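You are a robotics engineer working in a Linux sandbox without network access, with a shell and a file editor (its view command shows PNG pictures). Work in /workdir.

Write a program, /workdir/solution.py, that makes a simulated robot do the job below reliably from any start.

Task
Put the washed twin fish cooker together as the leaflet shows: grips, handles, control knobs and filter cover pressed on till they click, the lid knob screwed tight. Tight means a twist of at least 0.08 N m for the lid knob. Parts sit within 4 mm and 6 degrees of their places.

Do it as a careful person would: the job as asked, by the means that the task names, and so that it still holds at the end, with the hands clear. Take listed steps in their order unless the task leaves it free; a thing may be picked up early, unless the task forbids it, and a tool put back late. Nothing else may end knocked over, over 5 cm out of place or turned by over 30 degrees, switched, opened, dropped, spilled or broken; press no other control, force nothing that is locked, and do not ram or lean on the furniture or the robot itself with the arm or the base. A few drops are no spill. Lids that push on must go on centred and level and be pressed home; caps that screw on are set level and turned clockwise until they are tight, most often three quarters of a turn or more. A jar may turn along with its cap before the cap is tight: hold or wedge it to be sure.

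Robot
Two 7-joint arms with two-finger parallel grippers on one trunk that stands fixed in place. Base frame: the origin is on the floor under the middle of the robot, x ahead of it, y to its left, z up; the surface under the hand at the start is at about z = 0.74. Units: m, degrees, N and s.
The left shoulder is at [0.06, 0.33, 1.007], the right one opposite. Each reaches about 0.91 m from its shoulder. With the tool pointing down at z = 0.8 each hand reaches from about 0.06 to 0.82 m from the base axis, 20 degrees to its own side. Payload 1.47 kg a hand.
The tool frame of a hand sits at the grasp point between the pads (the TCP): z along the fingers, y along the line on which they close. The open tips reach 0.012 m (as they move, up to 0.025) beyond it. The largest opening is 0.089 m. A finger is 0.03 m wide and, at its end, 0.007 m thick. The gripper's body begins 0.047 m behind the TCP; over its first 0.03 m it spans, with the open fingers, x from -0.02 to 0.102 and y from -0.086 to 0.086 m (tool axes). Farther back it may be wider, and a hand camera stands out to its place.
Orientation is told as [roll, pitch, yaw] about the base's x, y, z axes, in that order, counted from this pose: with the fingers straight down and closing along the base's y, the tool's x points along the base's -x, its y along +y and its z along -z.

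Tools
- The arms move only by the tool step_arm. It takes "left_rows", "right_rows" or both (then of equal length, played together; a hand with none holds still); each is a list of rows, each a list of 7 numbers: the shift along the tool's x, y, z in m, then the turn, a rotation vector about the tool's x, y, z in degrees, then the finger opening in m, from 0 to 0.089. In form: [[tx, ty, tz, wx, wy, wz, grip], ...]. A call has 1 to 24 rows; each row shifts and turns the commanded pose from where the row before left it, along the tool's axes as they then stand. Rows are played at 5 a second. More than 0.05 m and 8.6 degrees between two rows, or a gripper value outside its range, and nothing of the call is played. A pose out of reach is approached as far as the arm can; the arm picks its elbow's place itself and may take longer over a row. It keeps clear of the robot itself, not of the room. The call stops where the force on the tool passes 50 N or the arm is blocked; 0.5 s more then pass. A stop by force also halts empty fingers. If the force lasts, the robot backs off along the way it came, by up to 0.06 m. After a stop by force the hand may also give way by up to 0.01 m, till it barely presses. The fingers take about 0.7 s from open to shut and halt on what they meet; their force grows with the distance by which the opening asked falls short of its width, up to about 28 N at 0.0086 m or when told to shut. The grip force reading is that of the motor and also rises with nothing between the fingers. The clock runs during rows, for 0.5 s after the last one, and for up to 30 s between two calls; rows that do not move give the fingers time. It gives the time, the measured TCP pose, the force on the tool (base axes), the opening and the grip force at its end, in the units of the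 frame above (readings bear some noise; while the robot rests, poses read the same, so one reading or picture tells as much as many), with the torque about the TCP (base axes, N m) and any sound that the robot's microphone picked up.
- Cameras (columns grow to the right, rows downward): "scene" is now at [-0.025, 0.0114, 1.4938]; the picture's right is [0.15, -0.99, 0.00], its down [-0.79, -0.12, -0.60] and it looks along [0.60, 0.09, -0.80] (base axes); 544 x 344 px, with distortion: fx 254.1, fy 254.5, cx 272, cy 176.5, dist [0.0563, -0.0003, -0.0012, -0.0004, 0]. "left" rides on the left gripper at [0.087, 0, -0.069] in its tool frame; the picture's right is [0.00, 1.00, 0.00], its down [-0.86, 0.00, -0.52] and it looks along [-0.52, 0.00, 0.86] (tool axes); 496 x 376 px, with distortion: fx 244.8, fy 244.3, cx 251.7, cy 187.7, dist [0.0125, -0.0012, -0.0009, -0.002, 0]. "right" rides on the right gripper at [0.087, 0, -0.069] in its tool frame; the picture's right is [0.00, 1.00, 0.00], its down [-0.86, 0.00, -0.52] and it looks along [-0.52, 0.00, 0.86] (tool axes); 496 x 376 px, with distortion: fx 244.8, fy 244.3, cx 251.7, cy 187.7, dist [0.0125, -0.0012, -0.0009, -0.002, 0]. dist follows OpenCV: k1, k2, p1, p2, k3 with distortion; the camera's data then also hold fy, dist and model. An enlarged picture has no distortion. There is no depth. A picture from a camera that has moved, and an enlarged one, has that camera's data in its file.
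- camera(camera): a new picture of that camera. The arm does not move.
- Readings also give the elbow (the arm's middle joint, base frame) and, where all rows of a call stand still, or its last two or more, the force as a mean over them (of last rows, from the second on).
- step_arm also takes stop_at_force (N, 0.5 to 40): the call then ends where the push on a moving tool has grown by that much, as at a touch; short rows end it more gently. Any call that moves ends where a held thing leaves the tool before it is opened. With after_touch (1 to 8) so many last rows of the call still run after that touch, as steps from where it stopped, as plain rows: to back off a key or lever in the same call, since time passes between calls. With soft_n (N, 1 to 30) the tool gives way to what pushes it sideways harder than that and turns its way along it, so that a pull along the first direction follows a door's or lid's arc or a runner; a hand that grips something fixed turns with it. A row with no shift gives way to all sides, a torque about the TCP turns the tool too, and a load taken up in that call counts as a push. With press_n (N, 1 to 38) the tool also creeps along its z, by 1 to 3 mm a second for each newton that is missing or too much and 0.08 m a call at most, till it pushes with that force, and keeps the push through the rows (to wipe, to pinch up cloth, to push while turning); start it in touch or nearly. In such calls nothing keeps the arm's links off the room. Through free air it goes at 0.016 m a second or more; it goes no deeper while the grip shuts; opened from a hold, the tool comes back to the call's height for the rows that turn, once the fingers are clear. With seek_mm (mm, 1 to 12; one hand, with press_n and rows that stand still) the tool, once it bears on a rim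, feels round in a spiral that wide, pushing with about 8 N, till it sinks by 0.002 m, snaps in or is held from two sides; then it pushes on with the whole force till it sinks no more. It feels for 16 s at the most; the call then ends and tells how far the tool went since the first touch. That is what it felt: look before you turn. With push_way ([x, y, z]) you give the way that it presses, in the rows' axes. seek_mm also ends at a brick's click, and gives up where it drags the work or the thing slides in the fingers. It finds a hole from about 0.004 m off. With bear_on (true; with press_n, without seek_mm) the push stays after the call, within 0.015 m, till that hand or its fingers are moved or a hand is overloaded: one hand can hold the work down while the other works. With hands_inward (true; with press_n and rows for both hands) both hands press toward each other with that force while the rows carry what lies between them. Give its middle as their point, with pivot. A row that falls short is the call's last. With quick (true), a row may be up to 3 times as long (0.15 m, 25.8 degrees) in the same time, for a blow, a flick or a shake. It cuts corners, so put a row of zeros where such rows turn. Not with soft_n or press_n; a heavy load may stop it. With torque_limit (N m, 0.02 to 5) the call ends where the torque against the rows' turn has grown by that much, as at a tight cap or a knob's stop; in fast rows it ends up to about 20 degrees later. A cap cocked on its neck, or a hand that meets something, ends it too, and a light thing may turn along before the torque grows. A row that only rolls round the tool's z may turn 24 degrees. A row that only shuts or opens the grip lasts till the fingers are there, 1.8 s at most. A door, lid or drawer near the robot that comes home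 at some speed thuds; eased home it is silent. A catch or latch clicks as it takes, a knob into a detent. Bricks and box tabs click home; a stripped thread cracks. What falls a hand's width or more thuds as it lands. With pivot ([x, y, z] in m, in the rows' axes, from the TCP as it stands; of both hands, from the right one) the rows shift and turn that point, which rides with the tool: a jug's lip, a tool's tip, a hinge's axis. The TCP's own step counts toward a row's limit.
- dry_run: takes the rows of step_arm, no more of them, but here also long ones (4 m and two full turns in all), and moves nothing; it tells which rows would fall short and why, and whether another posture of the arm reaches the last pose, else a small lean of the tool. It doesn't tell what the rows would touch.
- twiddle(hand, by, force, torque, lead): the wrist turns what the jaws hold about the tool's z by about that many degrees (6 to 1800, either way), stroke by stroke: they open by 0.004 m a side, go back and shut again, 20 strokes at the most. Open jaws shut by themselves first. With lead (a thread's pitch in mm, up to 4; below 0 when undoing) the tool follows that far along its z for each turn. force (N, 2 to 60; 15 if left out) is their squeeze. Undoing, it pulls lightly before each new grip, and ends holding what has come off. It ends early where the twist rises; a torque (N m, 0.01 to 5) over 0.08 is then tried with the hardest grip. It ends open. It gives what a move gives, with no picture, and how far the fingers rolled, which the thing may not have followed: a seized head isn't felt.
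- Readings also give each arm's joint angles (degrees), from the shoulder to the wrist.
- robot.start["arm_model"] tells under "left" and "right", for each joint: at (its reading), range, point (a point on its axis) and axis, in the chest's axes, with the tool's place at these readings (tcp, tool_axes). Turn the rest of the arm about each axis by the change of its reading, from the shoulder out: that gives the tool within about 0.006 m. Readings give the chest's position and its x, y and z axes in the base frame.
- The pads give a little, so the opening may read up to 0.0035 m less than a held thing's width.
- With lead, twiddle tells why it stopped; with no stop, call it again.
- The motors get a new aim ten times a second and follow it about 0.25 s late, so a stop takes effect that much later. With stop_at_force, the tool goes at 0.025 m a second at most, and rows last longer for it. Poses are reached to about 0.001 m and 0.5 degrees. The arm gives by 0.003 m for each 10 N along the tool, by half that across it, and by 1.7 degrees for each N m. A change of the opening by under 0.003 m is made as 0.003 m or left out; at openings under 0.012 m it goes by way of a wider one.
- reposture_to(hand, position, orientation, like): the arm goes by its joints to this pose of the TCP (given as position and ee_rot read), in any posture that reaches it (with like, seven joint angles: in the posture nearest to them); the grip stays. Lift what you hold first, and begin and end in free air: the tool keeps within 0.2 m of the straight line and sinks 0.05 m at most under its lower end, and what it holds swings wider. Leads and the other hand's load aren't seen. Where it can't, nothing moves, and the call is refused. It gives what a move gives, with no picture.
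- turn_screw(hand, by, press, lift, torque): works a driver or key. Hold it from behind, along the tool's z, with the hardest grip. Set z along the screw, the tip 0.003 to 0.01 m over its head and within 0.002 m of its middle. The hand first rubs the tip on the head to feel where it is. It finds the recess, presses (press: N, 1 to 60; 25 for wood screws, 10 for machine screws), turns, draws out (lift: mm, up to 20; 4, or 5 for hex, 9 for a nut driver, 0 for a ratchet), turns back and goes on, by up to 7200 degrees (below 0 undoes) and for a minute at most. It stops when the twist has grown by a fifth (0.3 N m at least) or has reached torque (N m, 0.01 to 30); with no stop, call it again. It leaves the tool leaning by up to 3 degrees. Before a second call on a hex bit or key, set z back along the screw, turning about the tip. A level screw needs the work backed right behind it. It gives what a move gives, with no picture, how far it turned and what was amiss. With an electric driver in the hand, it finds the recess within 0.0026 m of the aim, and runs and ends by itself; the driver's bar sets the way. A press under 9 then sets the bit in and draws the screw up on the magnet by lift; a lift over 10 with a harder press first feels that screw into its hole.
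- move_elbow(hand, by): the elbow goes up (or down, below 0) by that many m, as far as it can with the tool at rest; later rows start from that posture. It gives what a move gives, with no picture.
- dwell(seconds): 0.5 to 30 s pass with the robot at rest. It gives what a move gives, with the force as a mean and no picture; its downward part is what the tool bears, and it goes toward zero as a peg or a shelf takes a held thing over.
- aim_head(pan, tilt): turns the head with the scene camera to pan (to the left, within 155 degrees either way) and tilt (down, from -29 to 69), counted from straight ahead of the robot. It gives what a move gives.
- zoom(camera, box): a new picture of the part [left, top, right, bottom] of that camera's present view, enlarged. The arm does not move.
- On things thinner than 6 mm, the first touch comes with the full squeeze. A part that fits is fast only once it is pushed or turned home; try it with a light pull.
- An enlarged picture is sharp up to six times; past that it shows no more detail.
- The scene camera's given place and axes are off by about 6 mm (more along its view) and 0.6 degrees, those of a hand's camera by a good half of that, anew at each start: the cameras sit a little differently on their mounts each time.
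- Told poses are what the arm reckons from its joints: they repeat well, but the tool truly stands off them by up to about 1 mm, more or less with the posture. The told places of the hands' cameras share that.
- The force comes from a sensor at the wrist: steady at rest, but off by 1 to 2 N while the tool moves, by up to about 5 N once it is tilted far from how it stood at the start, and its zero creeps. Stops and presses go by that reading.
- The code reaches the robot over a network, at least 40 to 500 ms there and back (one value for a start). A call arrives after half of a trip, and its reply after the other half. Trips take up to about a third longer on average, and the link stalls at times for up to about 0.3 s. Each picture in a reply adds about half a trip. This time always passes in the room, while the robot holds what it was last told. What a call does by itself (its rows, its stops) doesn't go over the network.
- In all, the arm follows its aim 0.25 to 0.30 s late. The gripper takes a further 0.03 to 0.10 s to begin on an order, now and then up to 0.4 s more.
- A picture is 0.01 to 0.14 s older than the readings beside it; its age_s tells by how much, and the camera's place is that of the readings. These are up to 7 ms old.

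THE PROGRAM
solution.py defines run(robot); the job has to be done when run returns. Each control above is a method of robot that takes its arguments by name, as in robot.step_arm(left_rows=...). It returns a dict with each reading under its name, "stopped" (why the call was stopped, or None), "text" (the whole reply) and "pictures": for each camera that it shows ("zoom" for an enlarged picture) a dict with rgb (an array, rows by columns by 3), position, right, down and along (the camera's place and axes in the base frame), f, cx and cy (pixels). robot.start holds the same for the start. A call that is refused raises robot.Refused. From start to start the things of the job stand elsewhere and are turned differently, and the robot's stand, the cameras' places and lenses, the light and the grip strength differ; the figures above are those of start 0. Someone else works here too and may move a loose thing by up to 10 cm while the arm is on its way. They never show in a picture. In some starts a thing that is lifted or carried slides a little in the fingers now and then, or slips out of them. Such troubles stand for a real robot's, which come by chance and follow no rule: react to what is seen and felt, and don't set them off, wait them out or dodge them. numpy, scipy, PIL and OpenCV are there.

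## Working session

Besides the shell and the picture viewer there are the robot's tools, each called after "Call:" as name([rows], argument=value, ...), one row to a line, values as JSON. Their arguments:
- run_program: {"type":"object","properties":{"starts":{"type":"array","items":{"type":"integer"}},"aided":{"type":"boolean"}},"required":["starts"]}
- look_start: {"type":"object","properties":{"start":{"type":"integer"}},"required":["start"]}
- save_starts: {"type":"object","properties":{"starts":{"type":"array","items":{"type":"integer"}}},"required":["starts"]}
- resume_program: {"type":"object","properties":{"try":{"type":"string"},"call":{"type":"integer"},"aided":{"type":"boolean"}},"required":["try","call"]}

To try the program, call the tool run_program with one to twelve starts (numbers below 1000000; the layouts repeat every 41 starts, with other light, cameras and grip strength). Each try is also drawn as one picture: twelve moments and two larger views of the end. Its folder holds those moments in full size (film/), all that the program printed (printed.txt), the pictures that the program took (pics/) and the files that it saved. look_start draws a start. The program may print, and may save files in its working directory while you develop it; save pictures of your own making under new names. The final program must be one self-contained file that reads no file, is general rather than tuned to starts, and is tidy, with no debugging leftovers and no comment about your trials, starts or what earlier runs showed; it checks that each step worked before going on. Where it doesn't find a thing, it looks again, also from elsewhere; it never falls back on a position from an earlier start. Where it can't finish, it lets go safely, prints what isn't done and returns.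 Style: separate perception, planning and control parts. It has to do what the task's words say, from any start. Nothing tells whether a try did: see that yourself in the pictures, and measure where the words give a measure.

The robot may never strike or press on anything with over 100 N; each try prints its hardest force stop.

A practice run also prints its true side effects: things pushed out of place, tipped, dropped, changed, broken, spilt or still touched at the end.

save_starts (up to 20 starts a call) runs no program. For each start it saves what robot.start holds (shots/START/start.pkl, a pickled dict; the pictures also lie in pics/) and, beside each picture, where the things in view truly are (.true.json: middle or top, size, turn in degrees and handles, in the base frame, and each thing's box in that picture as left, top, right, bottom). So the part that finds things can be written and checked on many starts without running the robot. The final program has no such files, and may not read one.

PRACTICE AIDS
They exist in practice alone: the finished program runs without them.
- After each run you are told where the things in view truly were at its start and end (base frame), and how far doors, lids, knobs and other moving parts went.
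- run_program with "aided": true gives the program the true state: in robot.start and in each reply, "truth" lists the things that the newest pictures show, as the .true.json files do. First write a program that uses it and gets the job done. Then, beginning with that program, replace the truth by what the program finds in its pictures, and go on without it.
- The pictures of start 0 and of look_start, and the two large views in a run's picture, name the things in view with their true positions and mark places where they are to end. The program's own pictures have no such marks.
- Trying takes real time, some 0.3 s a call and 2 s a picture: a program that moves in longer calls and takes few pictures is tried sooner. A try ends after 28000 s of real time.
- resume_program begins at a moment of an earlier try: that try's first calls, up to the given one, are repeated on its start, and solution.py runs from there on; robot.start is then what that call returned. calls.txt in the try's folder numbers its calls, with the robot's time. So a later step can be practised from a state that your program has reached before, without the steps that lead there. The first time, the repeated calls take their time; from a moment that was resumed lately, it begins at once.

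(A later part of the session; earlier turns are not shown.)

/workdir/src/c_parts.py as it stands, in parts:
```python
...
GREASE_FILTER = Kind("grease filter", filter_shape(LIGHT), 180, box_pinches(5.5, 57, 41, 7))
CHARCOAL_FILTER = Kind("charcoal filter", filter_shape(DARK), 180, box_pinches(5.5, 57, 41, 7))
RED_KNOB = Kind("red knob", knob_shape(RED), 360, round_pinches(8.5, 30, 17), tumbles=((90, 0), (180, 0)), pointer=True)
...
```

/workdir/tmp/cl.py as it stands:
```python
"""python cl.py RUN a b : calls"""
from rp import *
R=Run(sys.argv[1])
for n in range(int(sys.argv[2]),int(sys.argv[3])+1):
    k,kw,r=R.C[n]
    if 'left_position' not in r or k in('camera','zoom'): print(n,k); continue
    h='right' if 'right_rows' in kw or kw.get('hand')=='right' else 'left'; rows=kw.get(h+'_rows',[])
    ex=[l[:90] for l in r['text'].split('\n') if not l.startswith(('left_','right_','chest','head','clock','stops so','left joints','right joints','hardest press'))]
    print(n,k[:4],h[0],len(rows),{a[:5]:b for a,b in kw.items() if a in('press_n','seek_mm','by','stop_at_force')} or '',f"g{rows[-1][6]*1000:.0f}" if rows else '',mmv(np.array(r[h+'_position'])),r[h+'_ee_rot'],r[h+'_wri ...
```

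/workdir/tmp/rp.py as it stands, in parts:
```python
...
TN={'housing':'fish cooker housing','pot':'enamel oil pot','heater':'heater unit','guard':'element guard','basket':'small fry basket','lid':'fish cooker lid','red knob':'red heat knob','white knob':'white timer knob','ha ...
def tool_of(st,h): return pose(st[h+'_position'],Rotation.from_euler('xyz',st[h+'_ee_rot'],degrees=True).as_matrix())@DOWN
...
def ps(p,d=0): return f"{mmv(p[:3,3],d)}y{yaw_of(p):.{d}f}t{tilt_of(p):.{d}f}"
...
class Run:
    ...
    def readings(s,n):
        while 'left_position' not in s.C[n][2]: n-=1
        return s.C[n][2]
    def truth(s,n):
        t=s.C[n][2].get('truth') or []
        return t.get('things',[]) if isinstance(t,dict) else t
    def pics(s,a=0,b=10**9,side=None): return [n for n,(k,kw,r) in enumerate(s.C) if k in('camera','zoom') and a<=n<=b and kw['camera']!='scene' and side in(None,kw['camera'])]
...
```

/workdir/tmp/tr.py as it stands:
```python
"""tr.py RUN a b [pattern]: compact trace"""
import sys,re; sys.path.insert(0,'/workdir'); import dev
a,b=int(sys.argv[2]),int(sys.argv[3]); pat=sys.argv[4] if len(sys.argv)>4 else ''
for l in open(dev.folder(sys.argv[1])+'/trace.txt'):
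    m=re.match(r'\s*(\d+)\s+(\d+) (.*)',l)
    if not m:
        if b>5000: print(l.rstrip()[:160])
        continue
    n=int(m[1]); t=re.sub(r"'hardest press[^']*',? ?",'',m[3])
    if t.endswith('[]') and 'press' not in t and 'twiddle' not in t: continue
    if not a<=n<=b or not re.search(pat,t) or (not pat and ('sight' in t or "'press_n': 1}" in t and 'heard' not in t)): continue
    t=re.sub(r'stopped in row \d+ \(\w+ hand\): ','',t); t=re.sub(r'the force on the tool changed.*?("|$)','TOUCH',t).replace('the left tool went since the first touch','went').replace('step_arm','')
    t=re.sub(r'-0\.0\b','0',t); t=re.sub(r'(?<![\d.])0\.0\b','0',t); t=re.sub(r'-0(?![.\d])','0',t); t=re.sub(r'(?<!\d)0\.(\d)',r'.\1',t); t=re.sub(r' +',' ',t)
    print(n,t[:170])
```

```bash
cd /workdir/tmp; python tr.py 031_start48 689 730 | grep -v "gauge" | cut -c1-170 | head -12; grep -h "would meet" ../runs/031_start55/trace.txt | head -1; python - <<'E'
from rp import *
R=Run('031_start55'); print(R.C[602][2]['text'].split('\n')[0][:400],[l for l in R.C[602][2]['text'].split('\n') if 'meet' in l]); print(R.readings(602)['right_joint angles'],R.readings(602)['right_elbow'],ps(tool_of(R.readings(602),'right')),tool_of(R.readings(602),'right')[:3,2].round(2))
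E
for r in 49:13 ; do n=$(grep "STEP ${r#*:} " ../runs/031_start${r%:*}/trace.txt | head -1 | awk '{print $1}'); echo == $r; python tr.py 031_start${r%:*} $n 900 | grep -v "gauge" | cut -c1-150 | (head -9; echo ...; tail -7); done
```

```text
689  gripped 33.4 28.1 [.3, .6, .4]
689  skim None .7s
695  load .75 (0 .1 0)[0 0 0] ERR(-1 0 0)y0t0/2
701 SETBACK nothing bears the lid knob
701  skim None 1.9s
707  load .80 (0 0 0)[0 0 0] ERR(-1 2 1)y0t62/63
709  > (703.9 -410.5 777.4) F [.5, .2, .6] w 33.4 ["TOUCH]
 602  1155    > step_arm  (287.1 -99.6 783.7) F [1.7, 0.2, 1.0] w 39.1 ["right hand out of reach, approached as far as the arm can: row 2 (row 2: the arm would meet the robot's body; short by 0.023 m and 0.0 degrees)"]
clock: 1154.7 ["right hand out of reach, approached as far as the arm can: row 2 (row 2: the arm would meet the robot's body; short by 0.023 m and 0.0 degrees)"]
[108.2, 51.6, -7.1, 151.8, 92.0, -61.0, -155.1] [-0.016, -0.079, 1.1479] (287 -100 784)y179t110 [ 0.94  0.01 -0.35]
== 49:13
469  sits True .85 (0 .1 0)[0 0 0]
469 STEP 13 grease filter real 1025s
469  plan right stage hold (0 0 25)y-90t180 tilt 0 open 79/57 to (500 -50 748)y0t0 2.1s
476  measure grease filter .80 (689 -179 745)y0t9 (-2.0 2.4 -2.7)[-9.3 .3 .5] ERR(-1 2 -2)y0t9/0
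476 SETBACK no hand can take the grease filter where it lies
498  HUNT .16 grease filter .90 (690 -180 748)y0t3 ERR(0 0 0)y0t3/0 3s
513  HUNT .03 grease filter .80 (690 -180 748)y0t7 ERR(1 0 0)y0t7/0 4s
513  plan right stage hold (0 2 25)y-90t175 tilt 2 open 79/57 to (500 -50 748)y0t0 1.1s
520  measure grease filter .79 (689 -179 745)y0t10 (-1.2 .8 -2.8)[-17.0 .1 .3] ERR(-1 2 -2)y0t10/0
...
```

```bash
cd /workdir/tmp; for r in 59:14 60:15 ; do n=$(grep "STEP ${r#*:} " ../runs/031_start${r%:*}/trace.txt | head -1 | awk '{print $1}'); echo == $r; python tr.py 031_start${r%:*} $n 1400 | grep -v "gauge\|skim\|near" | sed 's/charcoal filter/CF/; s/the commanded pose.*//' | cut -c1-135 | head -38; done
```

```text
== 59:14
633 STEP 14 CF real 1449s
633  plan right stage hold (0 0 25)y-90t180 tilt 0 open 79/57 to (475 -75 748)y0t0 1.0s
640  measure CF .95 (689 -199 748)y0t0 (-.8 1.9 .2)[0 0 .1] ERR(-1 1 0)y0t0/0
643  gripped 57.3 28.2 [-.6, 1.5, -.6]
645  > (575.5 -140.9 794.5) F [-.2, 1.3, -.8] w 0 ['the held thing left the tool; 
645 SETBACK the right hand was the held thing left the tool; 
666  HUNT .16 CF .83 (642 -167 748)y-1t1 ERR(0 0 1)y0t1/0 1s
681  HUNT .03 CF .94 (642 -167 749)y-1t1 ERR(0 0 1)y0t1/0 2s
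681  plan right stage hold (0 0 28)y0t180 tilt 1 open 63/41 to (475 -75 748)y0t0 .4s
690  measure CF .82 (642 -168 748)y-1t0 (.1 -.6 -.6)[-.4 -.3 0] ERR(0 -1 0)y0t0/0
694  gripped 40.9 27.9 [-.1, 1.7, -1.1]
698  load .92 (0 0 0)[0 0 0] ERR(0 1 0)y0t0/0
700  > (475.2 -75.3 776.2) F [.1, 1.6, -.6] w 40.9 ["TOUCH]
704  plan left FINAL hold (0 0 28)y0t180 tilt 0 open 63/41 to (563 263 889)y8t0 .2s
711  measure CF .93 (475 -76 748)y0t0 (.7 -.5 .1)[0 0 -.1] ERR(0 0 0)y0t0/0
715  gripped 41.2 27.7 [-.5, .4, -.5]
717  > (446.3 83.0 899.0) F [-.7, .4, -.8] w 18.0 ['heard: thud', 'the held thing left the tool; 
717 SETBACK the left hand was the held thing left the tool; 
737  HUNT .16 CF .92 (449 67 745)y4t11 ERR(0 0 0)y0t11/11 2s
752  HUNT .03 CF .95 (448 67 745)y4t11 ERR(0 0 0)y0t11/11 2s
752  plan left stage hold (0 0 25)y-90t180 tilt 11 open 79/57 to (450 0 748)y0t0 .5s
758  measure CF .89 (449 67 745)y4t11 (.1 -.2 .1)[-.2 -.4 0] ERR(0 0 0)y0t11/11
761  gripped 57.3 27.8 [-.7, 0, -.8]
765  load .92 (0 0 0)[0 0 0] ERR(0 0 -1)y0t0/0
767  > (450.3 -.5 773.1) F [-1.0, .1, 0] w 57.3 ["TOUCH]
770  plan left FINAL hold (0 0 25)y-90t180 tilt 0 open 79/57 to (562 262 889)y-172t0 .2s
774  measure CF .94 (451 0 748)y0t0 (.2 0 .1)[0 0 .1] ERR(0 0 0)y0t0/0
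776  gripped 56.7 27.1 [-.6, .1, -.4]
780  load .61 (0 0 0)[0 0 0] ERR(0 1 0)y0t0/0
783  load .65 (0 0 0)[0 0 0] ERR(0 0 0)y0t0/0
786  > (562.0 263.6 926.0) F [-.9, -.2, -.7] w 30.4 ['the held thing left the tool; 
786 SETBACK the left hand was the held thing left the tool; 
802  HUNT .16 CF .40 (560 264 894)y-173t1 ERR(-3 1 13)y0t1/0 3s
832  HUNT .6 CF .50 (564 263 884)y-172t10 ERR(0 1 4)y1t10/0 8s
842  HUNT .03 CF .54 (562 262 888)y-173t2 ERR(-1 -1 8)y0t2/0 3s
842  plan left stage hold (16 0 28)y180t180 tilt 2 open 63/41 to (350 275 740)y-120t0 .6s
847  measure CF .52 (564 264 889)y-172t3 (1.6 1.7 .3)[.2 1.3 1.3] ERR(1 1 8)y1t3/0
852 SETBACK the fingers missed the CF
== 60:15
716  sits True .65 (.1 .1 0)[0 0 0]
716 STEP 15 lid knob real 1501s
716  plan right stage hold (0 0 38)y-90t180 tilt 0 open 56/34 to (450 -100 748)y0t0 1.2s
724  measure lid knob .64 (679 -350 748)y-2t0 (-1.5 .2 .2)[0 0 1.1] 
728  gripped 33.7 28.4 [.4, .3, .4]
732 SETBACK the lid knob has slipped
736  > reposture_to (499.8 -239.6 1557.2) F [.2, -.2, 0] w 28.1 ['heard: thud, thud']
749  > (362.7 15.4 971.6) F [0, .2, .4] w 64.7 ['heard: thud, thud']
756  HUNT .16 lid knob .00 (449 -100 748)y0t0 3s
785  HUNT .6 lid knob .00 (449 -100 748)y0t0 14s
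800  HUNT .03 lid knob .00 (449 -100 748)y0t0 1s
800 SETBACK the lid knob can't be found
800  plan left FINAL hold (0 0 38)y60t180 tilt 0 open 56/34 to (462 268 872)y-96t0 .5s
806  measure lid knob .00 (453 -100 748)y0t0 (4.0 0 .4)[0 0 0] 
821  HUNT .16 lid knob .00 (453 -100 748)y0t0 3s
852  HUNT .6 lid knob .30 (578 253 896)y-3t64 18s
863  HUNT .03 lid knob .27 (580 256 903)y-11t76 5s
863 SETBACK the lid knob can't be found
880  HUNT .16 lid knob .31 (581 259 911)y-4t74 6s
909  HUNT .6 lid knob .25 (582 257 917)y43t86 12s
920  HUNT .03 lid knob .20 (581 257 917)y-17t86 5s
920 SETBACK the lid knob can't be found
920  plan left stage hold (-20 -12 30)y30t110 tilt 32 open 39/34 to (550 25 748)y-30t0 1.2s
925  measure lid knob .10 (582 251 917)y-18t86 (.3 -6.3 0)[0 0 -.8] 
925  measure lid knob .32 (614 157 747)y176t62 (-.1 0 2.6)[.5 3.4 -.7] 
925 SETBACK no hand can take the lid knob where it lies
946  HUNT .16 lid knob .00 (612 157 747)y179t75 6s
974  HUNT .6 lid knob .00 (611 162 748)y177t72 15s
988  HUNT .03 lid knob .00 (610 163 749)y179t81 3s
988 SETBACK the lid knob can't be found
988 SETBACK no hand can take the lid knob where it lies
1009  HUNT .16 lid knob .31 (577 215 898)y-10t66 10s
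1039  HUNT .6 lid knob .14 (577 217 895)y-6t60 12s
1049  HUNT .03 lid knob .37 (576 252 878)y4t71 4s
1049 SETBACK no hand can take the lid knob where it lies
1065  HUNT .16 lid knob .31 (575 254 883)y3t74 5s
1096  HUNT .6 lid knob .18 (580 254 880)y8t83 14s
1110  HUNT .03 lid knob .23 (582 255 893)y-1t77 6s
```

```bash
cd /workdir/tmp; python - <<'E'
from rp import *
R=Run('031_start52'); last=None
for n in R.pics():
    c=[t for t in R.truth(n) if t['name']==TN['housing']]
    if c and (last is None or np.linalg.norm(np.subtract(c[0]['centre'],last))>0.003): print(n,c[0]['centre'],c[0]['yaw'],'prev pic',prev if last is not None else ''); last=c[0]['centre']
    if c: prev=n
E
n=$(grep "STEP 7 " ../runs/031_start52/trace.txt | head -1 | awk '{print $1}'); python tr.py 031_start52 $n $((n+75)) | grep -v "gauge [pgb]" | cut -c1-140 | head -24; grep -h "meet the robot" ../runs/03*/trace.txt | awk '{print $4,$5,$6,$7}' | sort | uniq -c | sort -rn | head -5; python cl.py 031_start48 695 701 | cut -c1-150;  python cl.py 031_start60 728 733 | cut -c1-150
```

```text
3 [0.541, 0.259, 0.802] -162.0 prev pic 
286 [0.601, 0.282, 0.802] -142.0 prev pic 278
271  gauge housing .57 (-.1 -.3 0)[0 0 -.3]ERR(0 -1 1)y0t0/0
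271  gauge heater .55 (.2 .1 0)[0 0 -.2]ERR(1 1 0)y-1t0/0 due (-.6 .2 0)[0 0 -.3]
271  gauge white knob .69 (.1 -.5 0)[0 0 2.1]ERR(0 -1 0)y0t0/0 due (-.1 .4 0)[0 0 1.7]
271 STEP 7 guard real 693s
271  plan left FINAL hold (0 3 53)y-90t150 tilt 30 open 26/4 to (536 291 786)y18t0 .8s
278  measure guard .83 (507 -348 748)y16t0 (-.4 .1 .3)[0 .1 .1] ERR(0 0 0)y0t0/0
282  gripped 4.0 25.7 [.3, -.3, .1]
282  skim len .69/.64 1.0s
286  load .11 (0 0 0)[0 0 0] ERR(1 12 25)y4t0/20
290  > (535.0 294.8 956.5) F [.3, -.8, 1.0] w 4.7 ["TOUCH]
290 SETBACK the guard met something on its way in
290  skim len .69/.64 1.3s
294  > (505.9 -345.7 830.1) F [.3, -1.1, .6] w 4.0 ["TOUCH]
294 SETBACK the guard met something on its way down
295  > (506.2 -346.0 830.1) F [0, -.3, .8] w 4.0 ["TOUCH]
302  gauge housing .06 (0 0 0)[0 0 0]ERR(-60 -24 1)y-20t0/0
313  measure housing .05 (540 280 740)y-162t0 (2.3 -5.4 -.1)[0 0 -.2] ERR(-58 -30 0)y-20t0/0
313  measure housing .36 (588 307 740)y-141t1 (.7 .5 .5)[.2 -.4 .3] ERR(-1 0 1)y1t1/0
341  measure housing .34 (588 307 740)y-142t0 (.5 .2 -.1)[.2 -.2 -.2] ERR(0 0 1)y0t0/0
341  measure housing .34 (588 307 740)y-142t0 (1.0 1.1 0)[.5 -.4 .1] ERR(0 0 1)y0t0/0
      2 step_arm (287.6 -99.7 782.9)
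      2 step_arm (259.1 -166.7 794.6)
      2 step_arm (258.8 -166.0 795.6)
      1 step_arm (287.3 -99.7 783.7)
      1 step_arm (287.3 -99.7 783.6)
695 zoom
696 step r 2 {'stop_': 5} g0 (260.0 -165.7 794.1) [-0.1, -59.5, -29.5] [0.1, 0.4, -0.2] w 33.4 28.0
697 step r 2 {'stop_': 5} g0 (260.0 -165.8 794.1) [-0.1, -59.5, -29.5] [0.2, 0.4, -0.2] w 33.4 27.9
698 step r 2 {'stop_': 5} g0 (260.0 -165.8 794.1) [-0.1, -59.5, -29.5] [0.2, 0.4, -0.3] w 33.4 28.0
699 step r 14 {'stop_': 4} g0 (260.0 -165.8 794.1) [-0.1, -59.5, -29.5] [0.2, 0.4, -0.3] w 33.4 27.5
700 step r 14 {'stop_': 4} g0 (260.0 -165.8 794.1) [-0.1, -59.5, -29.5] [0.2, 0.3, -0.3] w 33.4 28.1
701 step r 14 {'stop_': 4} g0 (260.0 -165.8 794.1) [-0.1, -59.5, -29.5] [0.2, 0.4, -0.2] w 33.4 28.5
728 step r 1  g0 (678.9 -350.9 786.3) [-0.3, -0.1, 88.3] [0.4, 0.3, 0.4] w 33.7 28.4
729 step r 2  g0 (679.5 -350.5 804.7) [-0.3, -0.1, 88.4] [0.2, -0.2, 0.2] w 33.7 27.8
730 step r 18  g0 (449.9 -101.2 827.0) [-0.3, -0.1, 89.7] [0.2, -0.1, 0.3] w 20.1 25.4
731 step r 6 {'stop_': 6} g0 (449.2 -100.2 806.6) [-0.3, -0.1, 90.2] [0.4, 0.0, 0.0] w 20.1 25.5
732 zoom
733 step r 1  g28 (449.2 -100.1 806.6) [-0.3, -0.1, 90.2] [0.5, 0.0, 0.0] w 28.1 0.0
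```

```bash
cd /workdir && ls && wc -l src/*.py
```

```text
__pycache__
ba.py
build.py
dev.py
devhooks.py
devlib.py
devshapes.py
dimfit.py
lab.py
lg.sh
montage.py
old
ortho.py
pics
rect.py
runs
shots
shw.py
solution.py
src
start0
tmp
   163 src/a_geometry.py
   105 src/b_shape.py
   437 src/c_parts.py
   298 src/d_vision.py
   331 src/e_search.py
   156 src/f_arm.py
   467 src/g_plan.py
   168 src/h_control.py
   523 src/i_job.py
  2648 total
```

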